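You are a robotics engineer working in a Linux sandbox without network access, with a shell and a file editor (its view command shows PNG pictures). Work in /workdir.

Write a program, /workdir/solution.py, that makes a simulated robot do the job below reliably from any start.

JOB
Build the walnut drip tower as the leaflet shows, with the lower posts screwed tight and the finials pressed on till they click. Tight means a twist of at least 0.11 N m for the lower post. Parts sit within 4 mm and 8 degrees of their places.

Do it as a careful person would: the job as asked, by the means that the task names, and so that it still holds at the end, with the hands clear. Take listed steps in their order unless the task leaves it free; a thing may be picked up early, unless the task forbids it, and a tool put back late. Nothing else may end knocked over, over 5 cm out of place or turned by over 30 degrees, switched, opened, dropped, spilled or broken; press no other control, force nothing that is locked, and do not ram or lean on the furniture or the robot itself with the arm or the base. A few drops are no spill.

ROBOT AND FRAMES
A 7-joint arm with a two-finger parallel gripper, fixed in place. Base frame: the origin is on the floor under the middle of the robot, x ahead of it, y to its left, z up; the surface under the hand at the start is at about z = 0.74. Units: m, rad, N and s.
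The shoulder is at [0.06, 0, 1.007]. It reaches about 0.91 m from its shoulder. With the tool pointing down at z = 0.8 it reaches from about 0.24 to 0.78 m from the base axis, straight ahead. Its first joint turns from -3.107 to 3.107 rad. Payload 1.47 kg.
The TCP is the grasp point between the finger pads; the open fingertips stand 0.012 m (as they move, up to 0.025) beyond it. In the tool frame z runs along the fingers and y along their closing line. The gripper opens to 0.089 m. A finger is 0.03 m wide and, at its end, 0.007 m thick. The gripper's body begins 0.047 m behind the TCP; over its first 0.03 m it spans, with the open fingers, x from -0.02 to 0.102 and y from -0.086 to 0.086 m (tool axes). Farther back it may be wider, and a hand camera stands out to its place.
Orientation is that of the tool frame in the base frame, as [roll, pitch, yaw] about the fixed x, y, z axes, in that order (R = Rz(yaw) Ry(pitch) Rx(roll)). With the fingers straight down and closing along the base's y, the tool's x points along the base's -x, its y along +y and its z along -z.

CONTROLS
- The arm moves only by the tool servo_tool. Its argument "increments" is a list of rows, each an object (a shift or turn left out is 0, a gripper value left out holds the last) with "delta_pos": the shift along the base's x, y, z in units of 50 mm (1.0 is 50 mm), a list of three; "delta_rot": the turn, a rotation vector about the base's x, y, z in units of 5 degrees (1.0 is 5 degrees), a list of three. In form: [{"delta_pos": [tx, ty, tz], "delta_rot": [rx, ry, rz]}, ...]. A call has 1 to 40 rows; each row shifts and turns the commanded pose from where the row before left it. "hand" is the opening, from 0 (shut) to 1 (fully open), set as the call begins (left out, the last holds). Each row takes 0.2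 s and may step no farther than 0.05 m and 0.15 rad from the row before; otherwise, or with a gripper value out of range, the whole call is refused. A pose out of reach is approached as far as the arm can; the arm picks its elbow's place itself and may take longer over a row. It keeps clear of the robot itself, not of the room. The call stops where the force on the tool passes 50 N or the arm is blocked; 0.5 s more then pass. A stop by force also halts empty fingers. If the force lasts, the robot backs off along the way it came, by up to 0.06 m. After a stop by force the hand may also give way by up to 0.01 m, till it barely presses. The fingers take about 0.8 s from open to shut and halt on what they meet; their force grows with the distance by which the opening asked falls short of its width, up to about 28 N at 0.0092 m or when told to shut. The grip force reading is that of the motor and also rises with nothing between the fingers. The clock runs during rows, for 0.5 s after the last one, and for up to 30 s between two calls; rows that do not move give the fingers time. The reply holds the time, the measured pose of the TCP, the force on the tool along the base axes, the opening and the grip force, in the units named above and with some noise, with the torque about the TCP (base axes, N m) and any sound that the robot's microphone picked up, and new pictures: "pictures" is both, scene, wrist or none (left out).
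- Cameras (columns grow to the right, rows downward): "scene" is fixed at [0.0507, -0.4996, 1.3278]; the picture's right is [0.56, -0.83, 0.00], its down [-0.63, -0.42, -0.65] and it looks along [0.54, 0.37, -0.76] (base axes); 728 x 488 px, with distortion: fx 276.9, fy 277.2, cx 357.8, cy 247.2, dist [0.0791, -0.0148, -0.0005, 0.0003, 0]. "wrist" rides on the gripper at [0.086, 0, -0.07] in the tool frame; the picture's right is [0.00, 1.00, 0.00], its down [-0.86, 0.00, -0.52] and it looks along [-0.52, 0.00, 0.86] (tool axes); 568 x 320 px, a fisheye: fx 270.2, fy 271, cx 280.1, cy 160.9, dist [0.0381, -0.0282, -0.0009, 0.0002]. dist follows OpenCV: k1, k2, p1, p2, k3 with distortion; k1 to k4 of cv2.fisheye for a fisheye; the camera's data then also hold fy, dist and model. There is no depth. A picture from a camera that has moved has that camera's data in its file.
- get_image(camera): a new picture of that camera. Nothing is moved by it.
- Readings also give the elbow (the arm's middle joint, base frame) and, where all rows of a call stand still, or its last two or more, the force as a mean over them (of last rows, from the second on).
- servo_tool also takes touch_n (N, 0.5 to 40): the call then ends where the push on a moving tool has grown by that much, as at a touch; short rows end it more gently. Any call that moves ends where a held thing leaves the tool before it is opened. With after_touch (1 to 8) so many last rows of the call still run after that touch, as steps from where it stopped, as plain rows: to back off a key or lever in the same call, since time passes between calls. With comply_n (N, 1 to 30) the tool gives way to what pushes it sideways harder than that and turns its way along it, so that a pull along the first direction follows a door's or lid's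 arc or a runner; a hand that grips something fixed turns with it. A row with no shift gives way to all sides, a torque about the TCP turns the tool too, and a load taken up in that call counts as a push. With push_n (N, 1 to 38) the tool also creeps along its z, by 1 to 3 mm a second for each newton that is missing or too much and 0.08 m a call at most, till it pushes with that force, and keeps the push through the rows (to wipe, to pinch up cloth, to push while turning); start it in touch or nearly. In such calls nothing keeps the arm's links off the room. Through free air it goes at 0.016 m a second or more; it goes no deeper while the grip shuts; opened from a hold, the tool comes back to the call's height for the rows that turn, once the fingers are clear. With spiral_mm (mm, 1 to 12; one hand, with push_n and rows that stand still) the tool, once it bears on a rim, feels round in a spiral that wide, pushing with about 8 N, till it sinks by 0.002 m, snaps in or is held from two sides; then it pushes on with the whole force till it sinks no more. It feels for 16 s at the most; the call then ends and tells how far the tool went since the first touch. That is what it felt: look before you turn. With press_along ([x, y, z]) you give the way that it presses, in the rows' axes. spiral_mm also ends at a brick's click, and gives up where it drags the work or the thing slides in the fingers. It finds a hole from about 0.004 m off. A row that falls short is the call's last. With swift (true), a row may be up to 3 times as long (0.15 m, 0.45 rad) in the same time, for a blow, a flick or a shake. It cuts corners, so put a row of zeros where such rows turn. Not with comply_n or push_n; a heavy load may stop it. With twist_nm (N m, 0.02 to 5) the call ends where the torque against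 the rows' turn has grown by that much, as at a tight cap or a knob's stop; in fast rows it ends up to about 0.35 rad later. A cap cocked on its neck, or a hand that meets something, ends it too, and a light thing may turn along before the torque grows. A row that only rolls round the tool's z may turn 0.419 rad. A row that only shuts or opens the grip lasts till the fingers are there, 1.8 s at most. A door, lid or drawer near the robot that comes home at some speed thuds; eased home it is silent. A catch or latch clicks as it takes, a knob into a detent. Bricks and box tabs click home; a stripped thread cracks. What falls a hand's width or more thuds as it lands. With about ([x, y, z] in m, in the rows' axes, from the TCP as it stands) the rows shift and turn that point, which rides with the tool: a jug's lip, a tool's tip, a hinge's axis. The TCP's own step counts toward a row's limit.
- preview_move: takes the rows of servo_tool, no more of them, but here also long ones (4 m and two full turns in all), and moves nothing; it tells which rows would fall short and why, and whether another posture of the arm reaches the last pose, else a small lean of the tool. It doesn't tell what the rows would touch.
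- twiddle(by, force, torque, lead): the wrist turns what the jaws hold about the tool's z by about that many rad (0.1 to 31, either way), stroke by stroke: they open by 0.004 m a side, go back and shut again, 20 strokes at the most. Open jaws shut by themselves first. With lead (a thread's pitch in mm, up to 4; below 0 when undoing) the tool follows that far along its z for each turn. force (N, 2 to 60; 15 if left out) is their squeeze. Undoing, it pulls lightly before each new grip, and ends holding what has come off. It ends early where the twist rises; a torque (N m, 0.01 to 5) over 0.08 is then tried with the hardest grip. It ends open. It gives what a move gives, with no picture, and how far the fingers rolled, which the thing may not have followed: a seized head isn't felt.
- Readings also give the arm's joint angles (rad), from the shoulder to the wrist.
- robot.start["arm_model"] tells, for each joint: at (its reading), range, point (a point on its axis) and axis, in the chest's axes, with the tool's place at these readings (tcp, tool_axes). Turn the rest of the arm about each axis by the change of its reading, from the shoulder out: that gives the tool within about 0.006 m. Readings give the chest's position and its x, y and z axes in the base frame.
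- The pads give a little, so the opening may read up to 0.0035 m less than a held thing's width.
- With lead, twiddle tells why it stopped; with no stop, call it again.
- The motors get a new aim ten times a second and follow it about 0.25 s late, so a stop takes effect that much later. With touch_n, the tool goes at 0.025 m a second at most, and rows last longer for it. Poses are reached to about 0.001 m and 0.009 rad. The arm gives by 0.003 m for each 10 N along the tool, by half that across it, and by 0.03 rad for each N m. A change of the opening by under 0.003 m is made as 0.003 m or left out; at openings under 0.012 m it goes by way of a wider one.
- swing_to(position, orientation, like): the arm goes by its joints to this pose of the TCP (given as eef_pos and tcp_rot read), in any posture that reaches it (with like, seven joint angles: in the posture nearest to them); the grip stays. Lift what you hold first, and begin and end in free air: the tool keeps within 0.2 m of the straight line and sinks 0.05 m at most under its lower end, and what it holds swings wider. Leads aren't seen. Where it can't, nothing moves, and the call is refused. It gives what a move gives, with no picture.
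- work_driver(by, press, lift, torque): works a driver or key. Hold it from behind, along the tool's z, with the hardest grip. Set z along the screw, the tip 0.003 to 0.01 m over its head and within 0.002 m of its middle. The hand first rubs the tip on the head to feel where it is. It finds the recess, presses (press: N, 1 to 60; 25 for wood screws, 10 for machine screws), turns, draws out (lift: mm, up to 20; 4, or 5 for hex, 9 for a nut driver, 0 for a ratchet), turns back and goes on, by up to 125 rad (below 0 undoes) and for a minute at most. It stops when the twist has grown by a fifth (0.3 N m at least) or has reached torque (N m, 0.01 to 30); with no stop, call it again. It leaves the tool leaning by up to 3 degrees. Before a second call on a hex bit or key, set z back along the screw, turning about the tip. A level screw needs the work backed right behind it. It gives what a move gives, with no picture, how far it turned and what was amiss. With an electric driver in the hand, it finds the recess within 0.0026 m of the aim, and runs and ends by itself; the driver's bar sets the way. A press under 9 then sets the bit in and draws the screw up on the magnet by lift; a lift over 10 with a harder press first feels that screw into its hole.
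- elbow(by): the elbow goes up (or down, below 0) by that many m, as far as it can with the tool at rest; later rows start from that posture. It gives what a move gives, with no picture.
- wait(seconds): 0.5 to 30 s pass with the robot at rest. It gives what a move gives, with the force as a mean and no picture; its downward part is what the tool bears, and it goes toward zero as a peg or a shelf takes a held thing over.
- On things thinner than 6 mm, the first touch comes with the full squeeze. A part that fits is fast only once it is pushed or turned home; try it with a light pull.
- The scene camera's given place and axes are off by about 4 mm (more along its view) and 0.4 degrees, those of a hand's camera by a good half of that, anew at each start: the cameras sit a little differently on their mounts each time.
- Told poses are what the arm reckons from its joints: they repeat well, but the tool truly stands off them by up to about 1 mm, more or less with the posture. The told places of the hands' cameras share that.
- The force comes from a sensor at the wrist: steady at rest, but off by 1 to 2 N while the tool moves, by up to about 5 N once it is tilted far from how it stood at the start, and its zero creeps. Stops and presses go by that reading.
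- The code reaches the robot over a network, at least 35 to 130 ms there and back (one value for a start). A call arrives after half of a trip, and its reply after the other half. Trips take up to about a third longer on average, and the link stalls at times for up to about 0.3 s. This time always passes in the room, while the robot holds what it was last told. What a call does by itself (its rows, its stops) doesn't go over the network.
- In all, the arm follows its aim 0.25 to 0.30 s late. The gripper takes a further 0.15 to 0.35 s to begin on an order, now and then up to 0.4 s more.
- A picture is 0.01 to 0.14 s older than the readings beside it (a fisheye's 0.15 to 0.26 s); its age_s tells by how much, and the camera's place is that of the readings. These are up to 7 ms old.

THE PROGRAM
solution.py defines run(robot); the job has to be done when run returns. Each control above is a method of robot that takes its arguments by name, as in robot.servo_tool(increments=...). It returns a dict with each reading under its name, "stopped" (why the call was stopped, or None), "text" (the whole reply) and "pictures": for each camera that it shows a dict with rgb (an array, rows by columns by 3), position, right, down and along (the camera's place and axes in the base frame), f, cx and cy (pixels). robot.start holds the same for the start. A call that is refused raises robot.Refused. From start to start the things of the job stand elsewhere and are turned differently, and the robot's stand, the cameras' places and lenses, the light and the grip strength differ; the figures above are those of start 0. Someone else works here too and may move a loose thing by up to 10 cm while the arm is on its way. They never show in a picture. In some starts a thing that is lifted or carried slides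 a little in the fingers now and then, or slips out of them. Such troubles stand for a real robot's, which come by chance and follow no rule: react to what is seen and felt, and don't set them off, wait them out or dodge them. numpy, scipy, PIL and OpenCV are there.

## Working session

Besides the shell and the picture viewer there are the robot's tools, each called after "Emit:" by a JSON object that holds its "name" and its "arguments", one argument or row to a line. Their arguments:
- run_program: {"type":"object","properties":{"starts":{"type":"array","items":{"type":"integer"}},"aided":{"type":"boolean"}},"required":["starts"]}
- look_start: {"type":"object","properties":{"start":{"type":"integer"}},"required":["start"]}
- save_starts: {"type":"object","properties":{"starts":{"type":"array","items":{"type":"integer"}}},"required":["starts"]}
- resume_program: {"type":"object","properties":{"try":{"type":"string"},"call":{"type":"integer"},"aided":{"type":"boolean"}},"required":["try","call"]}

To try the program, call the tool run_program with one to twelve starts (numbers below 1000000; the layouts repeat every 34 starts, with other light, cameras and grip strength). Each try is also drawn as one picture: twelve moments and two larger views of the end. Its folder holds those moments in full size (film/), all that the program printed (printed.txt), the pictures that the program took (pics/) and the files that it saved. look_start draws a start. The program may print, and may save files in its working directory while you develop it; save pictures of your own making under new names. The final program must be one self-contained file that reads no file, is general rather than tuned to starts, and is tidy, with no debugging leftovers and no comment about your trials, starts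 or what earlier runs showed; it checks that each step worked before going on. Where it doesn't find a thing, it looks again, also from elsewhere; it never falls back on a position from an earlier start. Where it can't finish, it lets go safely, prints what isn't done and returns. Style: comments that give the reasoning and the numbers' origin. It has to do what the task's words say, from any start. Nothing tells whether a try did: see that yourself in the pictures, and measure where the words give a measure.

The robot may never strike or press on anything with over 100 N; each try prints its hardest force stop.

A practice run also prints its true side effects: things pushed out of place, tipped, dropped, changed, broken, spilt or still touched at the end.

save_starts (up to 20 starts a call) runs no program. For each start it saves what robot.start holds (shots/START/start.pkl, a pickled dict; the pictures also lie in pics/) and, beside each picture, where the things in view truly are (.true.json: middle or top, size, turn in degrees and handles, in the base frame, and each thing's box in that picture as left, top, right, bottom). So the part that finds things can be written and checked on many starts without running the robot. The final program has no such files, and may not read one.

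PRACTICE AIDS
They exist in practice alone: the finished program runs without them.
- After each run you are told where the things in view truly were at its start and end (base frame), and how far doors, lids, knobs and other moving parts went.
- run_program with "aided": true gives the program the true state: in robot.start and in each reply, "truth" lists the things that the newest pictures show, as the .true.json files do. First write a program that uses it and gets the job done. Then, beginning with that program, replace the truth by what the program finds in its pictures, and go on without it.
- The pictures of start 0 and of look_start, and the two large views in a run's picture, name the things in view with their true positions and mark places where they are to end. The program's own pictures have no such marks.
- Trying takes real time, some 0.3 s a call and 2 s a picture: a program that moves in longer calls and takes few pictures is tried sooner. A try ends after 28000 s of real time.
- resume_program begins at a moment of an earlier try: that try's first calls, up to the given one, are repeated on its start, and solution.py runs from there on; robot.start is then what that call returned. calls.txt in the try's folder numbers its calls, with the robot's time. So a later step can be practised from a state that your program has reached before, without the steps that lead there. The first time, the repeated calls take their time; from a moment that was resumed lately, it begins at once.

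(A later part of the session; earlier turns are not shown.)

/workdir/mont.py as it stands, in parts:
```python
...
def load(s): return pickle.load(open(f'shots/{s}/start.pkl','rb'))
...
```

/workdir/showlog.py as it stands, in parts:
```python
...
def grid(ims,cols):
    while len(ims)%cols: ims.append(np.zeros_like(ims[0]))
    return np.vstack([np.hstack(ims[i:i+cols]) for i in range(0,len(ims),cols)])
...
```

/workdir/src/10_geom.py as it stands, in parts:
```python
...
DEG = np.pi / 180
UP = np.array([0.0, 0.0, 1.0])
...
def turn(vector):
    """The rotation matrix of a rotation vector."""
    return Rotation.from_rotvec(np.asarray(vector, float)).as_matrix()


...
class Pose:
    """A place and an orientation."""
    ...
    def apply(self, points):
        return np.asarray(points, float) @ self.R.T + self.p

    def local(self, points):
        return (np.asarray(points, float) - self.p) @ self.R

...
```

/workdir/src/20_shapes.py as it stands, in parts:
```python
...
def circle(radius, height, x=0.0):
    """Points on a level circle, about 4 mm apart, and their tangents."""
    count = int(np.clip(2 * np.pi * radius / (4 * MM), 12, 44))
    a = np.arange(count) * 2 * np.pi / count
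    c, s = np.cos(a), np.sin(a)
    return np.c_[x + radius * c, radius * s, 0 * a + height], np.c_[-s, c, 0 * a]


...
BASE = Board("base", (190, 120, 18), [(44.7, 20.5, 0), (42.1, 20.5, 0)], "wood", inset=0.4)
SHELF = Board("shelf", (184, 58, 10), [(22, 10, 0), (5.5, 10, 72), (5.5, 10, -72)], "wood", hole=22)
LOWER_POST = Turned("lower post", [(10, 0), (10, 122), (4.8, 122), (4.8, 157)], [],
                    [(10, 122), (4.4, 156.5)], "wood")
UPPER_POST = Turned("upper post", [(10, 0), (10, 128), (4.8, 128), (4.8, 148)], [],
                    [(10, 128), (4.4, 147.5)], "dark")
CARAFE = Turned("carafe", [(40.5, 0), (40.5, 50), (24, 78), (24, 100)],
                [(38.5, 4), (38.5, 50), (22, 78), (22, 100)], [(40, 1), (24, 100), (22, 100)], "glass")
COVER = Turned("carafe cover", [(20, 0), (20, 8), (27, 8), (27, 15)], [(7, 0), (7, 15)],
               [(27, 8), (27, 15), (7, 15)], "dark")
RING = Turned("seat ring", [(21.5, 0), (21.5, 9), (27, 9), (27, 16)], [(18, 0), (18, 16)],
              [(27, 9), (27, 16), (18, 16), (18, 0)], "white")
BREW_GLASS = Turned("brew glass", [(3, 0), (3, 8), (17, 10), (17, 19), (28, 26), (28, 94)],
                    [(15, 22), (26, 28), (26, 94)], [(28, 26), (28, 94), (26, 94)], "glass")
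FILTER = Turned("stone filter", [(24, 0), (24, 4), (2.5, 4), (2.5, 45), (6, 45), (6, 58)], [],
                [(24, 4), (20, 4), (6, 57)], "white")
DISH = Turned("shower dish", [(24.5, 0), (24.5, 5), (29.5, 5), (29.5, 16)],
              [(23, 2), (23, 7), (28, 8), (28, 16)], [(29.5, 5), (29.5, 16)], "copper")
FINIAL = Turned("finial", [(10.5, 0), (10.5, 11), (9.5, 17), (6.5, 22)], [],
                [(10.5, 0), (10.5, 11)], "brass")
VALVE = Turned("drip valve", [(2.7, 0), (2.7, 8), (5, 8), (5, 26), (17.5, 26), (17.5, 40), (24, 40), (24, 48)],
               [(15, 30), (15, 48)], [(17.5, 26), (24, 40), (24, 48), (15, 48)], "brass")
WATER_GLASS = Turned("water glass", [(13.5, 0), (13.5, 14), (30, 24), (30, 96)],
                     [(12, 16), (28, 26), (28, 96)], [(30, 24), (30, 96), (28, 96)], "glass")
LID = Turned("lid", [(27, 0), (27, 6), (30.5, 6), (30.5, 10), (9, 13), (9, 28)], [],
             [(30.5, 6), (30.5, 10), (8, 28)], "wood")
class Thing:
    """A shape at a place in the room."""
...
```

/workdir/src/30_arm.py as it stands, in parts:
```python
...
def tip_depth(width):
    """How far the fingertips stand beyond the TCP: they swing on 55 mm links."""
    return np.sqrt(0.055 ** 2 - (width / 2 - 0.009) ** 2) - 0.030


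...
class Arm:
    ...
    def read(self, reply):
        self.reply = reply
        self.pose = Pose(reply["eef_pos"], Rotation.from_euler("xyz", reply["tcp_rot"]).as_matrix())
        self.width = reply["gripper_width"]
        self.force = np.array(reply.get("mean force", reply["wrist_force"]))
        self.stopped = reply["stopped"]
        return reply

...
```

```bash
cd /workdir && cat src/30_arm.py dev_survey.py
```

```text
# ----------------------------------------------------------- hand and arm

TABLE = 0.74
SHOULDER = np.array([0.06, 0.0, 1.007])
FULL_OPENING = 0.089
FLIP = np.diag([1.0, -1.0, -1.0])
# The hand camera in the tool frame; its columns are right, down and along.
LENS = Pose([0.086, 0, -0.07], [[0, -0.8556, -0.5176], [1, 0, 0], [0, -0.5176, 0.8556]])
LENS_TILT = 31.2 * DEG


def hand_pose(p, yaw, lean=0.0, roll=0.0):
    """The hand pointing down, its camera on the side yaw; a lean lifts the camera."""
    return Pose(p, Rotation.from_euler("ZYX", [yaw, -lean, roll]).as_matrix() @ FLIP)


def hand_angles(pose):
    yaw, pitch, roll = Rotation.from_matrix(pose.R @ FLIP).as_euler("ZYX")
    return yaw, -pitch, roll


def outward(p):
    return bearing(p - SHOULDER)


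def tip_depth(width):
    """How far the fingertips stand beyond the TCP: they swing on 55 mm links."""
    return np.sqrt(0.055 ** 2 - (width / 2 - 0.009) ** 2) - 0.030


def hand_balls(width):
    """The hand as balls (x, y, z, radius) in the tool frame; the fingertips come first."""
    tip, pad = tip_depth(width), width / 2
    balls = [(x, side * (pad + y), tip - z, 0.0) for side in (-1, 1)
             for x in np.linspace(-0.015, 0.015, 5) for y in (0, 0.007) for z in (0, 0.007, 0.015)]
    for side in (-1, 1):
        for x in (-0.01, 0, 0.01):
            balls += [(x, side * (pad + 0.006), tip - 0.025, 0.006), (x, side * (pad + 0.009), tip - 0.039, 0.009)]
        balls += [(0, side * (pad + 0.016), tip - 0.058, 0.016), (0, side * (pad + 0.028), tip - 0.08, 0.015)]
    balls += [(0, y, -0.07, 0.024) for y in (-0.032, -0.011, 0.011, 0.032)]
    balls += [(0, y, z, 0.036) for y in (-0.02, 0.02) for z in (-0.095, -0.13)]
    balls += [(0, 0, z, 0.044) for z in (-0.17, -0.21, -0.25)]
    balls += [(-0.043, 0, -0.088, 0.024), (-0.043, 0, -0.113, 0.024)]          # sensor box
    balls += [(0.05, 0, -0.115, 0.012), (0.07, 0, -0.10, 0.012), (0.093, 0, -0.081, 0.025)]  # camera
    return np.array(balls)


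def arm_posture(pose):
    """Joint angles with the elbow up, the arm's spare reach, and balls along its links.

    Link lengths are those of robot.start["arm_model"]. The wrist lies 0.247 m
    behind the TCP and 0.076 m to the side, in the plane of forearm and tool.
    """
    upper, fore = np.hypot(0.0525, 0.293), np.hypot(0.0775, 0.3425)
    z = pose.axis
    forearm = heading(outward(pose.p))
    for _ in range(8):
        side = unit(forearm - (forearm @ z) * z)
        wrist = pose.p - 0.247 * z - 0.076 * side
        v = wrist - SHOULDER
        out, span = heading(bearing(v)), np.linalg.norm(v)
        d = np.clip(span, 0.06, upper + fore)
        slope = np.arctan2(np.hypot(*v[:2]), v[2])
        first = slope - np.arccos(min(1, (upper ** 2 + d * d - fore ** 2) / (2 * upper * d)))
        second = slope + np.arccos(min(1, (fore ** 2 + d * d - upper ** 2) / (2 * fore * d))) + 0.2225
        before, forearm = forearm, out * np.sin(second) + UP * np.cos(second)
    normal, hinge = np.cross(UP, out), np.cross(side, z)
    q = np.array([bearing(v), first - 0.1773, 0, second - first + 0.1773,
                  np.arctan2(np.cross(normal, hinge) @ forearm, normal @ hinge), angle_between(forearm, z),
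                  np.arctan2(np.cross(side, pose.R[:, 0]) @ z, side @ pose.R[:, 0])])
    # Keep off the joints' limits and the straight wrist, where the arm has to whirl.
    usable = (q[3] < 3.08 and abs(q[4]) < 1.9 and 0.3 < q[5] < 2.9 and abs(q[6]) < 2.9
              and angle_between(before, forearm) < 0.05)
    elbow = SHOULDER + upper * (out * np.sin(first) + UP * np.cos(first))
    links = np.vstack([np.linspace(SHOULDER, elbow, 5), np.linspace(elbow, wrist, 7)])
    return q, (upper + fore - span if usable else -1.0), np.c_[links, np.full(12, 0.07)]


def in_reach(pose, spare=0.006):
    return arm_posture(pose)[1] >= spare


def to_polar(pose):
    """Bearing, distance and height from the shoulder's axis, and the hand's angles to that bearing."""
    yaw, lean, roll = hand_angles(pose)
    v = pose.p - SHOULDER
    return np.array([bearing(v), np.hypot(*v[:2]), pose.p[2], wrap(yaw - bearing(v)), lean, roll])


def from_polar(c):
    p = SHOULDER * [1, 1, 0] + heading(c[0]) * c[1] + UP * c[2]
    return hand_pose(p, c[0] + c[3], c[4], c[5])


def arc(start, end, step):
    """Poses from start to end that go round the shoulder and never wind the wrist past its stop."""
    a, b = to_polar(start), to_polar(end)
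    d = b - a
    length = np.linalg.norm([d[0] * max(a[1], b[1]), d[1], d[2]])
    swing = np.linalg.norm([d[0] + d[3], d[4], d[5]]) + abs(d[5]) / 2
    count = int(np.ceil(max(length / step, swing / 0.14, 1e-6)))
    return [from_polar(a + d * k / count) for k in range(1, count + 1)]


def line(start, end, step):
    shift, swing = end.p - start.p, turn_between(start.R, end.R)
    count = int(np.ceil(max(np.linalg.norm(shift) / step, np.linalg.norm(swing) / 0.14, 1e-6)))
    return [start.nudged(np.r_[shift, swing] * k / count) for k in range(1, count + 1)]


class Trouble(Exception):
    """A step did not go as it should."""


class Room:
    """What the arm has to keep clear of."""

    def __init__(self):
        self.things = []

    def gap(self, balls, ignore=()):
        """The least distance of these balls (x, y, z, radius) from anything, up to 5 cm."""
        balls = balls.reshape(-1, 4)
        least = min(0.05, (balls[:, 2] - balls[:, 3]).min() - TABLE)
        for thing in self.things:
            if thing not in ignore:
                near = np.linalg.norm(balls[:, :3] - thing.middle, axis=1) - balls[:, 3] < thing.shape.bound + least
                if near.any():
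                    least = min(least, (thing.distance(balls[near, :3]) - balls[near, 3]).min())
        return least

    def gap_along(self, poses, balls, ignore=()):
        """The least gap of the hand's balls and of the arm over some poses; -1 if one is out of reach."""
        placed = []
        for pose in poses:
            _, spare, links = arm_posture(pose)
            if spare < 0.001:
                return -1.0
            placed += [np.c_[pose.apply(balls[:, :3]), balls[:, 3]], links]
        return self.gap(np.vstack(placed), ignore)

    def route(self, start, goal, balls, ignore=()):
        """Poses of a free way: straight on if possible, else over the top, drawn in as far as reach asks."""
        ends = min(self.gap_along([pose], balls, ignore) for pose in (start, goal))
        low = max(start.p[2], goal.p[2])
        plans = [[]] + [[(z, pull)] for z in np.arange(low, 1.36, 0.04) for pull in (1.0, 0.45, 0.32)]
        best, best_gap = None, -1.0
        for plan in plans:
            stops = [start]
            for z, pull in plan:
                for end in (start, goal):
                    c = to_polar(end)
                    c[2] = z
                    lifted = from_polar(c)
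                    c[1] = min(c[1], pull)
                    while c[1] > 0.3 and not in_reach(from_polar(c)):
                        c[1] -= 0.02
                    via = [from_polar(c)]
                    if pull < 1 and in_reach(lifted):
                        via.insert(0 if end is start else 1, lifted)
                    stops += via
            stops.append(goal)
            legs = [(a, b) for a, b in zip(stops, stops[1:]) if abs(to_polar(a) - to_polar(b)).max() > 1e-4]
            fine = [pose for leg in legs for pose in arc(*leg, 0.012)] or [goal]
            # Near its ends a way may be as tight as the ends are; elsewhere it keeps 3 cm.
            away = [pose for pose in fine if min(np.linalg.norm(pose.p - end.p) for end in (start, goal)) > 0.045]
            gap = self.gap_along(fine, balls, ignore)
            if gap < min(0.8 * ends, ends - 0.001, 0.02) and ends > -1:
                continue
            if gap > -1 and away:
                gap = self.gap_along(away, balls, ignore)
            elif gap > -1:
                gap = 0.05
            if gap > best_gap:
                best, best_gap = legs, gap
            if gap >= 0.03:
                break
        if best_gap < 0.008:
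            raise Trouble("no free way for the arm")
        return best


class Arm:
    """The robot's controls, in terms of poses."""

    def __init__(self, robot):
        self.robot = robot
        self.read(robot.start)

    def read(self, reply):
        self.reply = reply
        self.pose = Pose(reply["eef_pos"], Rotation.from_euler("xyz", reply["tcp_rot"]).as_matrix())
        self.width = reply["gripper_width"]
        self.force = np.array(reply.get("mean force", reply["wrist_force"]))
        self.stopped = reply["stopped"]
        return reply

    def follow(self, poses, rest=0, width=None, look=False, **options):
        """Go through poses, one row each, then rest for some rows. True if nothing stopped the arm."""
        rows, last = [], self.pose
        for pose in poses:
            rows.append({"delta_pos": ((pose.p - last.p) / 0.05).tolist(),
                         "delta_rot": (turn_between(last.R, pose.R) / (5 * DEG)).tolist()})
            last = pose
        rows += [{}] * rest
        if width is not None:
            options["hand"] = float(np.clip(width / FULL_OPENING, 0, 1))
        for first in range(0, len(rows), 40):
            if look and first + 40 >= len(rows):
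                options["pictures"] = "wrist"
            self.read(self.robot.servo_tool(increments=rows[first:first + 40], **options))
            if self.stopped:
                return False
        return True

    def straight(self, goal, step=0.02, **options):
        return self.follow(line(self.pose, goal, step), **options)

    def shift(self, by, step=0.02, **options):
        return self.straight(self.pose.shifted(by), step, **options)

    def grip(self, width, **options):
        self.follow([], rest=1, width=width, **options)

    def swing(self, goal):
        """Go to a pose by the joints, ending with the elbow up."""
        self.read(self.robot.swing_to(position=goal.p.tolist(), like=arm_posture(goal)[0].tolist(),
                                      orientation=Rotation.from_matrix(goal.R).as_euler("xyz").tolist()))

def camera_pose(eye, yaw, slant=0.0):
    pose = hand_pose([0, 0, 0], yaw, LENS_TILT - slant)
    return pose.shifted(eye - pose.apply(LENS.p))

def run(robot):
    import pickle,time
    t0=time.time()
    np.set_printoptions(precision=3,suppress=True,linewidth=200)
    arm=Arm(robot); room=Room(); log=[]
    stops=[camera_pose(SHOULDER*[1,1,0]+heading(a)*(0.38,0.56)[k%2]+UP*1.13,a) for k,a in enumerate(np.linspace(-60,80,9)*DEG)]
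    if outward(arm.pose.p)>10*DEG: stops.reverse()
    arm.shift(UP*max(0,1.06-arm.pose.p[2]),.045,width=0.0)
    arm.swing(stops[0].raised(.04))
    def go(s,tag,**k):
        legs=room.route(arm.pose,s,hand_balls(0.02))
        ok=arm.follow([p for leg in legs for p in arc(*leg,.048)],rest=2,look=True,**k)
        log.append(dict(tag=tag,pic=arm.reply['pictures']['wrist'],p=arm.pose.p,R=arm.pose.R,w=arm.width,truth=arm.reply.get('truth')))
    for s in stops: go(s,'survey')
    B=np.array([t['centre'] for t in robot.start['truth'] if 'base' in t['name']][0])
    go(hand_pose([B[0],B[1],1.0],outward(B)-2.2),'cal')
    for a,z in ((-2.0,.90),(0,.87),(2.0,.90)):
        go(hand_pose([B[0],B[1],z],outward(B)+a),'cal')
    print(arm.reply['joint angles'],arm_posture(arm.pose)[0],time.time()-t0)
    pickle.dump(log,open('log.pkl','wb'))
```

```bash
cd /workdir && cat t_core.py geo.py showlog.py tab.py; ls runs
```

```text
exec(open('src/10_geom.py').read())
import pickle
np.set_printoptions(precision=4,suppress=True,linewidth=200)
class View:
    def __init__(s,pic):
        s.pic=pic; s.img=pic['rgb'].astype(np.float32)
        s.told=Pose(pic['position'],np.column_stack([pic['right'],pic['down'],pic['along']]))
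    def cam(s,fix): return s.told@Pose(fix[:3],turn(fix[3:]))
    def project(s,P,fix):
        x,y,z=np.moveaxis(s.cam(fix).local(P),-1,0); k=s.pic['dist']
        r=np.hypot(x,y)+1e-12; t=np.arctan2(r,z); t2=t*t
        q=t*(1+t2*(k[0]+t2*(k[1]+t2*(k[2]+t2*k[3]))))/r
        return np.stack([s.pic['cx']+s.pic['f']*q*x,s.pic['cy']+s.pic['fy']*q*y],-1)
    def sample(s,uv):
        return cv2.remap(s.img,uv[...,0].astype(np.float32),uv[...,1].astype(np.float32),cv2.INTER_CUBIC)
def edges(v,P,T,fix,K):
    u=v.project(P,fix); t=unit(v.project(P+1e-4*T,fix)-u); n=t[:,::-1]*[1,-1]
    S=np.arange(-K-1,K+1.01,.25)
    prof=sum(v.sample(u[:,None]+S[None,:,None]*n[:,None]+d*t[:,None]) for d in (-1,0,1))/3
    g=np.linalg.norm(ndimage.gaussian_filter1d(prof,2.4,axis=1,order=1),axis=2)*4
    pk=(g>=np.roll(g,1,1))&(g>np.roll(g,-1,1))&(abs(S)<=K)
    sc=pk*g/(g+10)*np.exp(-.5*(S/K)**2); i=np.clip(sc.argmax(1),1,len(S)-2); r=np.arange(len(u))
    a,b,c=g[r,i-1],g[r,i],g[r,i+1]
    s=S[i]+.25*np.clip(.5*(a-c)/np.minimum(a-2*b+c,-1e-6),-1,1)
    ok=(u[:,0]>8)&(u[:,0]<560)&(u[:,1]>5)&(u[:,1]<315)&(np.hypot(u[:,0]-280,u[:,1]-161)<270)&(v.sample(u[:,None])[:,0].max(1)>45)&(sc.max(1)>0)
    return u+s[:,None]*n,n,ok*b/(b+8)
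def circle(r,z,c=(0,0),n=40):
    a=np.linspace(0,2*np.pi,n,endpoint=False)
    return np.c_[c[0]+r*np.cos(a),c[1]+r*np.sin(a),0*a+z],np.c_[-np.sin(a),np.cos(a),0*a]
def rect(l,w,z):
    P=[];T=[]
    for sg in (1,-1):
        x=np.linspace(-l+.005,l-.005,36); P.append(np.c_[x,0*x+sg*w,0*x+z]); T.append(np.tile([1.,0,0],(36,1)))
        x=np.linspace(-w+.005,w-.005,20); P.append(np.c_[0*x+sg*l,x,0*x+z]); T.append(np.tile([0,1.,0],(20,1)))
    return np.vstack(P),np.vstack(T)
def cat(*a): return np.vstack([x[0] for x in a]),np.vstack([x[1] for x in a])
if __name__=='__main__':
  from scipy.optimize import least_squares
  L=pickle.load(open('runs/006_start2/log.pkl','rb'))
  V=[View(l['pic']) for l in L[:8]]
  def model(x):
    P,T=cat(rect(x[10],x[11],0),circle(x[12],x[14]),circle(x[13],x[14]))
    po=Pose(x[6:9],turn([0,0,x[9]])); return po.apply(P),T@po.R.T
  x=np.r_[np.zeros(6),.538,.004,.758,-75*DEG,.095,.06,.0455,.0425,.001]
  x0=x.copy(); sig=np.r_[[.003]*3,[.005]*3,.01,.01,.003,.1,.002,.002,.002,.002,.002]
  for K in (8,6,4,3,2,2,1.5,1.5):
    P,T=model(x); E=[edges(v,P,T,x[:6],K) for v in V]
    if K>2:
        for e in E: e[2][112:]=0
    def res(x):
        P,_=model(x)
        return np.concatenate([((v.project(P,x[:6])-e[0])*e[1]).sum(1)*e[2] for v,e in zip(V,E)]+[(x-x0)/sig*.5])
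    r=least_squares(res,x,loss='cauchy',f_scale=K/4,x_scale=sig); x=r.x
    print(K,x,np.degrees(x[9]),np.median(abs(r.fun[r.fun!=0])))
  pickle.dump(x[:6],open('fix006.pkl','wb'))
  ims=[]
  P,T=model(x)
  for v,e in zip(V,E):
    im=cv2.resize(v.pic['rgb'][...,::-1],None,fx=2.6,fy=2.6,interpolation=cv2.INTER_CUBIC)
    d=((v.project(P,x[:6])-e[0])*e[1]).sum(1); print([round(float(np.median(d[a:b][e[2][a:b]>0])),2) for a,b in((0,36),(36,56),(56,92),(92,112),(112,152),(152,192))])
    for u in v.project(P,x[:6]): cv2.circle(im,tuple(np.round((u+.5)*2.6-.5).astype(int)),1,(0,0,255),-1)
    ims.append(im)
  cv2.imwrite('v/a.png',np.vstack([ims[1],ims[7]]))
from lib0 import *
from showlog import grid
def proj(pc,P):
    P=np.asarray(P,float)-pc['position']
    x,y,z=P@pc['right'],P@pc['down'],P@pc['along']
    k=pc['dist']
    if pc['model']=='fisheye':
        r=np.hypot(x,y)+1e-12; t=np.arctan2(r,z); t2=t*t
        s=t*(1+t2*(k[0]+t2*(k[1]+t2*(k[2]+t2*k[3]))))/r
        return np.stack([pc['cx']+pc['f']*s*x,pc['cy']+pc['fy']*s*y],-1)
    x=x/z;y=y/z;r2=x*x+y*y;s=1+r2*(k[0]+r2*(k[1]+r2*k[4]))
    return np.stack([pc['cx']+pc['f']*(x*s+2*k[2]*x*y+k[3]*(r2+2*x*x)),pc['cy']+pc['fy']*(y*s+2*k[3]*x*y+k[2]*(r2+2*y*y))],-1)
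def plane(pc,o,u,v,ur,vr,res,tick=0.01):
    U=np.arange(ur[0],ur[1],res);V=np.arange(vr[1],vr[0],-res)
    P=np.asarray(o)+U[None,:,None]*np.asarray(u)+V[:,None,None]*np.asarray(v)
    m=proj(pc,P).astype(np.float32)
    im=cv2.remap(pc['rgb'][...,::-1].copy(),m[...,0],m[...,1],cv2.INTER_CUBIC)
    ov=im.copy()
    for t in np.arange(np.ceil(ur[0]/tick),ur[1]/tick):
        x=int(round((t*tick-ur[0])/res)); cv2.line(ov,(x,0),(x,im.shape[0]),(0,0,255) if t==0 else (255,255,0),1); cv2.putText(im,str(int(round(t*tick*1000))),(x+1,10),0,.35,(0,0,255));cv2.putText(ov,str(int(round(t*tick*1000))),(x+1,10),0,.35,(0,0,255))
    for t in np.arange(np.ceil(vr[0]/tick),vr[1]/tick):
        y=int(round((vr[1]-t*tick)/res)); cv2.line(ov,(0,y),(im.shape[1],y),(0,0,255) if t==0 else (255,255,0),1); cv2.putText(im,str(int(round(t*tick*1000))),(0,y-1),0,.35,(0,0,255));cv2.putText(ov,str(int(round(t*tick*1000))),(0,y-1),0,.35,(0,0,255))
    return cv2.addWeighted(im,.7,ov,.3,0)
def side(pc,o,w,h0,h1,res,axis=(0,0,1)):
    a=np.array(axis,float); u=np.cross(np.array(o)-pc['position'],a); u/=np.linalg.norm(u)
    return plane(pc,o,u,a,(-w,w),(h0,h1),res)
def top(pc,o,w,res,h=None): return plane(pc,o,[1,0,0],[0,1,0],(-w,w),(-(h or w),h or w),res)
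def hs(ims):
    H=max(i.shape[0] for i in ims)
    return np.hstack([np.pad(i,((0,H-i.shape[0]),(0,4),(0,0))) for i in ims])
def vs(ims):
    H=max(i.shape[1] for i in ims)
    return np.vstack([np.pad(i,((0,4),(0,H-i.shape[1]),(0,0))) for i in ims])
def LOG(r): return pickle.load(open(f'runs/{r}/log.pkl','rb'))
def fixed(pc,fix):
    pc=dict(pc); R=np.column_stack([pc['right'],pc['down'],pc['along']])
    pc['position']=pc['position']+R@fix[:3]; R=R@Rot.from_rotvec(fix[3:]).as_matrix()
    pc['right'],pc['down'],pc['along']=R.T; return pc
def ray(pc,uv):
    x=(uv[0]-pc['cx'])/pc['f'];y=(uv[1]-pc['cy'])/pc['fy'];td=np.hypot(x,y);t=td;k=pc['dist']
    for _ in range(10): t=td/(1+t*t*(k[0]+t*t*(k[1]+t*t*(k[2]+t*t*k[3]))))
    return np.sin(t)*(x*pc['right']+y*pc['down'])/td+np.cos(t)*pc['along']
def tri(*obs):
    A=0;b=0
    for pc,uv in obs:
        d=ray(pc,uv);M=np.eye(3)-np.outer(d,d);A=A+M;b=b+M@pc['position']
    return np.linalg.solve(A,b)
import pickle,sys,cv2,numpy as np
def grid(ims,cols):
    while len(ims)%cols: ims.append(np.zeros_like(ims[0]))
    return np.vstack([np.hstack(ims[i:i+cols]) for i in range(0,len(ims),cols)])
if __name__=='__main__':
    L=pickle.load(open(sys.argv[1]+'/log.pkl','rb'))
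    idx=eval(sys.argv[2]); sc=float(sys.argv[3]); cols=int(sys.argv[4])
    ims=[]
    for i in idx:
        im=cv2.resize(L[i]['pic']['rgb'][...,::-1],None,fx=sc,fy=sc,interpolation=cv2.INTER_CUBIC)
        cv2.putText(im,f"{i} {L[i]['tag']}",(5,18),0,0.6,(0,255,255),2); ims.append(im)
    cv2.imwrite('v/a.png',grid(ims,cols))
import json,pickle,numpy as np,collections
def truth(s):
    out=[]
    for n in ['scene','wrist']:
        for t in json.load(open(f'shots/{s}/pics/000_{n}.true.json'))['things']:
            if not any(u['name']==t['name'] and u['centre']==t['centre'] for u in out): out.append(t)
    return out
if __name__=='__main__':
  by=collections.defaultdict(list)
  for s in range(36):
    T=truth(s)
    st=pickle.load(open(f'shots/{s}/start.pkl','rb'))
    sh=[t for t in T if t['name']=='upper post']
    th=sh[0]['yaw']+90 if sh else None
    print(s,'th',th,st['eef_pos'],np.round(st['pictures']['scene']['position'],2),st['pictures']['scene']['f'],st['pictures']['wrist']['f'],len(T),[ (t['centre'],t['yaw']) for t in T if 'base' in t['name']])
    for t in T: by[t['name']].append((s,t))
  print(by.keys())
  import collections
  for k,v in by.items():
    print(k,collections.Counter(tuple(t['size']) for s,t in v),collections.Counter((t['tilt'],t['centre'][2]) for s,t in v), set(kk for s,t in v for kk in t))
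002_start1
004_start0
005_start0
006_start2
007_start0
008_start0
008_start1
008_start11
008_start13
008_start14
008_start16
008_start18
008_start19
008_start20
008_start21
008_start3
008_start6
```

```bash
cd /workdir && python3 showlog.py runs/008_start19 "range(13)" 1.0 3 && ls start0/pics start0; python3 - <<'E'
import pickle
L=pickle.load(open('runs/008_start19/log.pkl','rb'))
print(L[0]['pic'].keys(), {k:v for k,v in L[0]['pic'].items() if k!='rgb'})
for t in L[3]['truth']: print(t)
E
```

```text
start0:
pics

start0/pics:
000_scene.json
000_scene.png
000_wrist.json
000_wrist.png
dict_keys(['position', 'right', 'down', 'along', 'f', 'cx', 'cy', 'fy', 'dist', 'model', 'age_s', 'rgb']) {'position': array([0.127 , 0.3735, 1.1305]), 'right': array([ 0.9851, -0.172 ,  0.0028]), 'down': array([-0.172 , -0.9851,  0.0027]), 'along': array([ 0.0023, -0.0032, -1.    ]), 'f': 270.2, 'cx': 280.1, 'cy': 160.9, 'fy': 271.0, 'dist': array([ 0.0381, -0.0282, -0.0009,  0.0002]), 'model': 'fisheye', 'age_s': 0.169}
{'name': 'walnut tower base', 'centre': [0.546, -0.285, 0.754], 'size': [0.19, 0.12, 0.028], 'yaw': -92.0, 'tilt': 0, 'foot_top_z': [0.74, 0.768]}
{'name': 'upper post', 'centre': [0.606, -0.015, 0.82], 'size': [0.02, 0.02, 0.148], 'yaw': -90.0, 'tilt': 0, 'foot_top_z': [0.746, 0.894]}
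{'name': 'tower shelf', 'centre': [0.594, -0.525, 0.758], 'size': [0.184, 0.058, 0.01], 'yaw': -90.0, 'tilt': 0, 'foot_top_z': [0.753, 0.763]}
{'name': 'white seat ring', 'centre': [0.434, -0.455, 0.754], 'size': [0.054, 0.054, 0.016], 'yaw': -90.0, 'tilt': 0, 'foot_top_z': [0.746, 0.762]}
{'name': 'upper post', 'centre': [0.606, -0.07, 0.82], 'size': [0.02, 0.02, 0.148], 'yaw': -90.0, 'tilt': 0, 'foot_top_z': [0.746, 0.894]}
{'name': 'tower shelf', 'centre': [0.512, -0.525, 0.758], 'size': [0.184, 0.058, 0.01], 'yaw': -90.0, 'tilt': 0, 'foot_top_z': [0.753, 0.763]}
{'name': 'white seat ring', 'centre': [0.347, -0.465, 0.754], 'size': [0.054, 0.054, 0.016], 'yaw': 102.0, 'tilt': 0, 'foot_top_z': [0.746, 0.762]}
{'name': 'drip carafe', 'centre': [0.516, 0.105, 0.796], 'size': [0.081, 0.081, 0.1], 'yaw': -90.0, 'tilt': 0, 'foot_top_z': [0.746, 0.846]}
{'name': 'carafe cover', 'centre': [0.421, 0.12, 0.753], 'size': [0.054, 0.054, 0.015], 'yaw': -90.0, 'tilt': 0, 'foot_top_z': [0.746, 0.761]}
{'name': 'brew glass', 'centre': [0.452, -0.194, 0.768], 'size': [0.056, 0.056, 0.094], 'yaw': 164.0, 'tilt': 90, 'foot_top_z': [0.732, 0.804]}
{'name': 'stone filter', 'centre': [0.436, 0.02, 0.775], 'size': [0.048, 0.048, 0.058], 'yaw': -90.0, 'tilt': 0, 'foot_top_z': [0.746, 0.804]}
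{'name': 'shower dish', 'centre': [0.379, -0.24, 0.748], 'size': [0.059, 0.059, 0.016], 'yaw': 34.0, 'tilt': 0, 'foot_top_z': [0.74, 0.756]}
{'name': 'drip valve', 'centre': [0.416, -0.625, 0.77], 'size': [0.048, 0.048, 0.048], 'yaw': -90.0, 'tilt': 0, 'foot_top_z': [0.746, 0.794]}
{'name': 'water glass', 'centre': [0.354, 0.06, 0.794], 'size': [0.06, 0.06, 0.096], 'yaw': -90.0, 'tilt': 0, 'foot_top_z': [0.746, 0.842]}
{'name': 'tower lid', 'centre': [0.354, -0.548, 0.76], 'size': [0.061, 0.061, 0.028], 'yaw': 167.0, 'tilt': 0, 'foot_top_z': [0.746, 0.774]}
{'name': 'lower post', 'centre': [0.606, 0.14, 0.824], 'size': [0.02, 0.02, 0.157], 'yaw': -90.0, 'tilt': 0, 'foot_top_z': [0.746, 0.903]}
```

View /workdir/v/a.png

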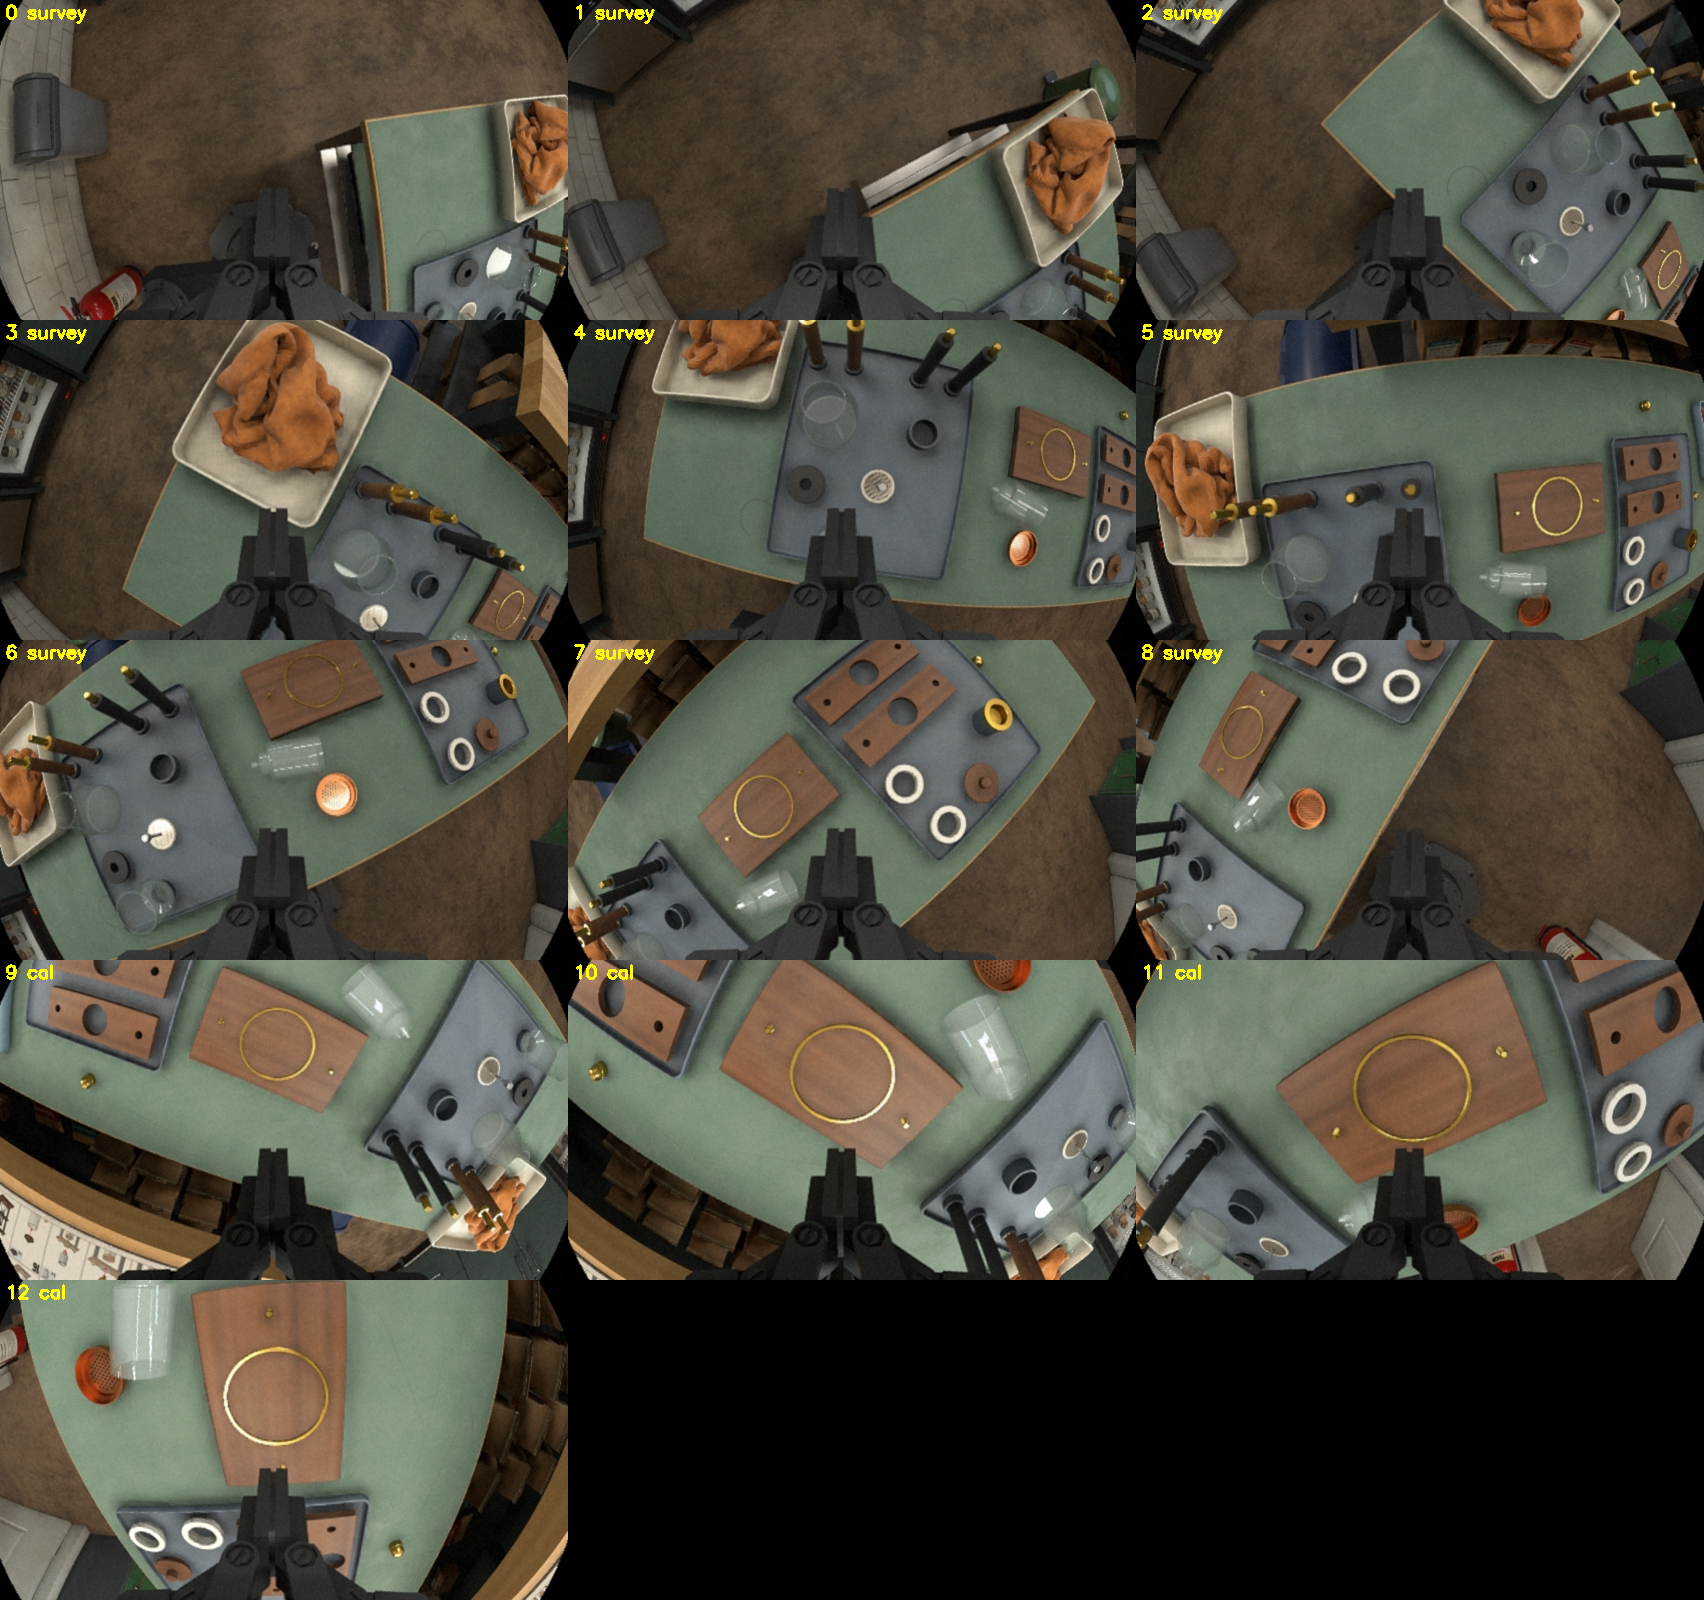

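View /workdir/start0/pics/000_scene.png

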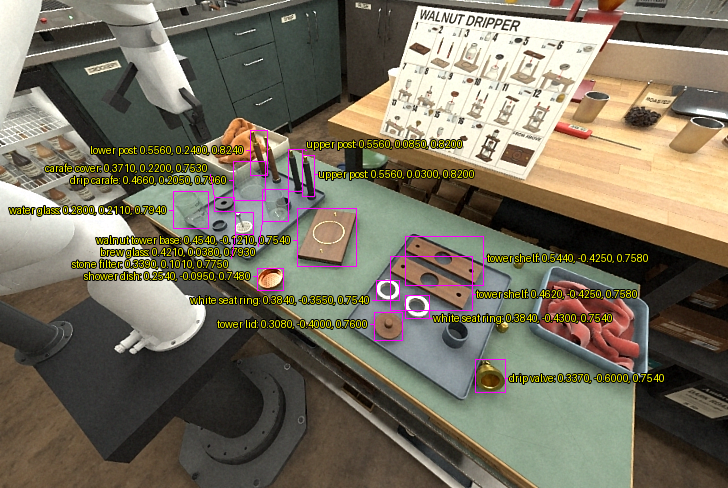

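```bash
cd /workdir && python3 - <<'E'
import pickle,cv2,numpy as np
from showlog import grid
ims=[]
for s in [0,2,3,6,11,13,14,16,18,19,20,21]:
    st=pickle.load(open(f'shots/{s}/start.pkl','rb'))
    im=cv2.resize(st['pictures']['scene']['rgb'][...,::-1],None,fx=.75,fy=.75,interpolation=cv2.INTER_AREA)
    cv2.putText(im,str(s),(5,20),0,.7,(0,255,255),2); ims.append(im)
cv2.imwrite('v/b.png',grid(ims,3))
E
```

```text
(no output)
```

View /workdir/v/b.png

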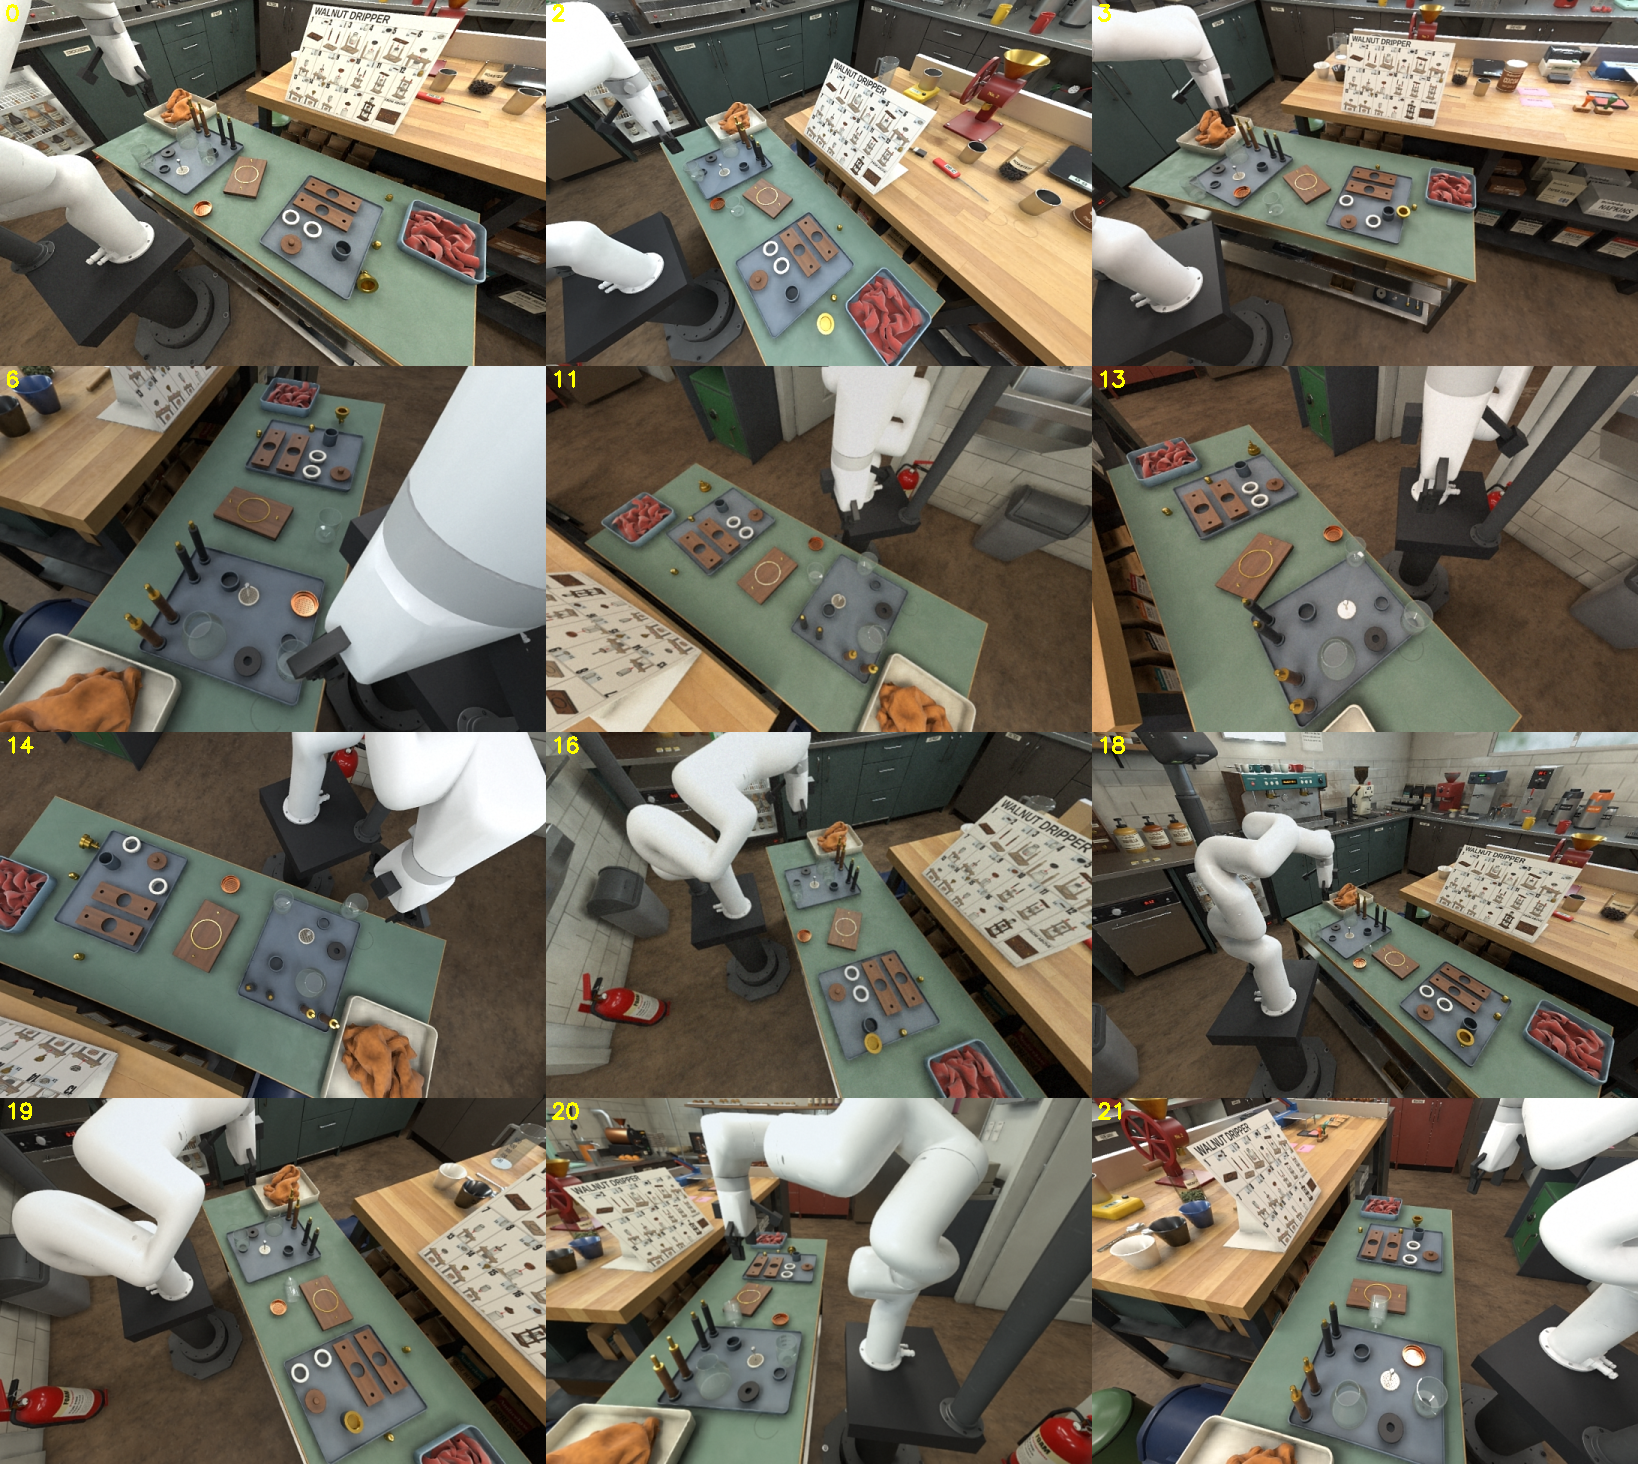

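```bash
cd /workdir && cat > src/40_sight.py <<'E'


# ---------------------------------------------------------------- pictures

class Camera:
    """What all hand pictures of a run share: the mount's error and the colour balance."""

    def __init__(self):
        self.fix = np.zeros(6)
        self.gain = np.ones(3, np.float32)


class View:
    """A picture of the hand camera."""
    ZOOM = 2            # the edge field has this many cells to a pixel

    def __init__(self, camera, picture, hand, width):
        self.camera, self.picture, self.hand, self.width = camera, picture, hand, width
        self.told = Pose(picture["position"], np.column_stack([picture[k] for k in ("right", "down", "along")]))
        self.rgb = picture["rgb"].astype(np.float32)
        # The square root evens out the grain and gives dark parts their due.
        self.tone = 16 * np.sqrt(self.rgb + 8)
        self.clear = self.clear_pixels()

    def lens(self, fix=None):
        fix = self.camera.fix if fix is None else fix
        return self.told @ Pose(fix[:3], turn(fix[3:]))

    def project(self, points, lens=None):
        x, y, z = np.moveaxis((lens or self.lens()).local(points), -1, 0)
        picture, r = self.picture, np.hypot(x, y) + 1e-12
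        t = np.minimum(np.arctan2(r, z), 1.4)
        scale = t * np.polyval([*picture["dist"][::-1], 1], t * t) / r
        return np.stack([picture["cx"] + picture["f"] * scale * x, picture["cy"] + picture["fy"] * scale * y], -1)

    def clear_pixels(self):
        """The pixels that show the room: inside the image circle and not on a finger."""
        rows, columns = self.rgb.shape[:2]
        clear = np.zeros((rows, columns), np.uint8)
        cv2.circle(clear, (int(self.picture["cx"]), int(self.picture["cy"])), int(1.04 * self.picture["f"]), 1, -1)
        for block in finger_blocks(self.width):
            outline = cv2.convexHull(self.project(self.hand.apply(block)).astype(np.int32))
            cv2.fillConvexPoly(clear, outline, 0)
        return cv2.erode(clear, np.ones((5, 5), np.uint8), borderValue=0)

    def at(self, image, uv, how=cv2.INTER_LINEAR):
        uv = uv.astype(np.float32)
        if uv.ndim == 2:
            return cv2.remap(image, uv[None], None, how)[0]
        return cv2.remap(image, uv, None, how)

    def shows(self, uv):
        return self.at(self.clear, uv, cv2.INTER_NEAREST) > 0

    def colours(self, uv):
        return self.at(self.rgb, uv) * self.camera.gain

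    @cached_property
    def field(self):
        """Edges as complex numbers: strength from 0 to 1, and twice the normal's direction.

        Doubling the angle makes light-to-dark and dark-to-light alike, and lets
        grain and cloth average out. The strength saturates, so glass counts too.
        """
        smooth = cv2.GaussianBlur(self.tone, None, 0.6)
        gradient = cv2.Scharr(smooth, -1, 1, 0) / 32 + 1j * cv2.Scharr(smooth, -1, 0, 1) / 32
        tensor = (gradient ** 2).mean(-1)
        grain = np.median(abs(tensor)[self.clear > 0])
        tensor *= self.clear / (abs(tensor) + 6 * grain + 1)
        pair = cv2.resize(tensor.astype(np.complex64).view(np.float32).reshape(*tensor.shape, 2), None,
                          fx=self.ZOOM, fy=self.ZOOM)
        return pair.view(np.complex64)[..., 0]


def finger_blocks(width):
    """The fingers and their links as convex sets of corners in the tool frame, for masking pictures."""
    tip, pad = tip_depth(width), width / 2
    sections = [(0.015, pad, pad + 0.007, tip), (0.015, pad, pad + 0.013, tip - 0.03),
                (0.016, pad, pad + 0.024, tip - 0.04), (0.018, 0.008, 0.055, -0.065), (0.03, 0, 0.06, -0.09)]
    return [np.array([(x, side * y, z) for half, inner, outer, z in pair for x in (-half, 0, half)
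                      for y in np.linspace(inner, outer, 3)])
            for side in (-1, 1) for pair in zip(sections, sections[1:])]
E
sed -i '1i from functools import cached_property\n' src/10_geom.py
cat > dv.py <<'E'
import pickle,glob,time,sys,json
for f in sorted(glob.glob('/workdir/src/[1-5]*.py')): exec(compile(open(f).read(),f,'exec'))
np.set_printoptions(precision=4,suppress=True,linewidth=200)
from showlog import grid
NAMES={'walnut tower base':BASE,'upper post':UPPER_POST,'lower post':LOWER_POST,'tower shelf':SHELF,'white seat ring':RING,'drip carafe':CARAFE,'carafe cover':COVER,'brew glass':BREW_GLASS,'stone filter':FILTER,'shower dish':DISH,'drip valve':VALVE,'water glass':WATER_GLASS,'tower lid':LID}
def load(run,cam=None):
    L=pickle.load(open(f'/workdir/runs/{run}/log.pkl','rb')); cam=cam or Camera()
    V=[View(cam,l['pic'],Pose(l['p'],l['R']),l['w']) for l in L]
    for v,l in zip(V,L): v.tag=l['tag']
    T=[]
    for l in L:
        for t in l.get('truth') or []:
            if not any(u['name']==t['name'] and np.linalg.norm(np.subtract(u['centre'],t['centre']))<.01 for u in T): T.append(t)
    return cam,V,T
def tthing(t):
    sh=NAMES.get(t['name'],FINIAL if 'finial' in t['name'] else None)
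    if sh is None: return None
    return Thing(sh,Pose(np.array(t['centre'])-UP*t['size'][2]/2,turn(UP*t['yaw']*DEG)))
def big(v,s=2): return cv2.resize(v.picture['rgb'][...,::-1],None,fx=s,fy=s,interpolation=cv2.INTER_CUBIC)
def dots(im,uv,s=2,c=(0,0,255),r=1):
    for u in uv:
        if abs(u).max()<3000: cv2.circle(im,tuple(np.round((u+.5)*s-.5).astype(int).tolist()),r,c,-1)
RUNS=['008_start%d'%s for s in (0,3,6,11,13,14,18,19)]
E
python3 - <<'E'
exec(open('dv.py').read())
ims=[];ws=set()
for run in ['008_start19','004_start0','005_start0','006_start2','007_start0']:
    L=pickle.load(open(f'runs/{run}/log.pkl','rb'))
    print(run,L[0].keys(),sorted(set(round(l.get('w',-1),3) for l in L)))
    for l in L:
        w=round(l['w'],2)
        if w in ws or l['pic']['model']!='fisheye': continue
        ws.add(w)
        v=View(Camera(),l['pic'],Pose(l['p'],l['R']),l['w'])
        im=big(v,1.4); im=(255*(im/255.)**.6).astype(np.uint8)
        c,_=cv2.findContours(v.clear,cv2.RETR_LIST,cv2.CHAIN_APPROX_NONE)
        for k in c: dots(im,k[::3,0].astype(float),1.4)
        cv2.putText(im,str(w),(5,20),0,.7,(0,255,255),2); ims.append(im)
cv2.imwrite('v/a.png',grid(ims,2))
E
```

```text
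008_start19 dict_keys(['tag', 'pic', 'p', 'R', 'w', 'truth']) [0.0]
004_start0 dict_keys(['tag', 'pic', 'p', 'R', 'truth', 'text']) [-1]Traceback (most recent call last):
  File "<stdin>", line 7, in <module>
KeyError: 'w'
```

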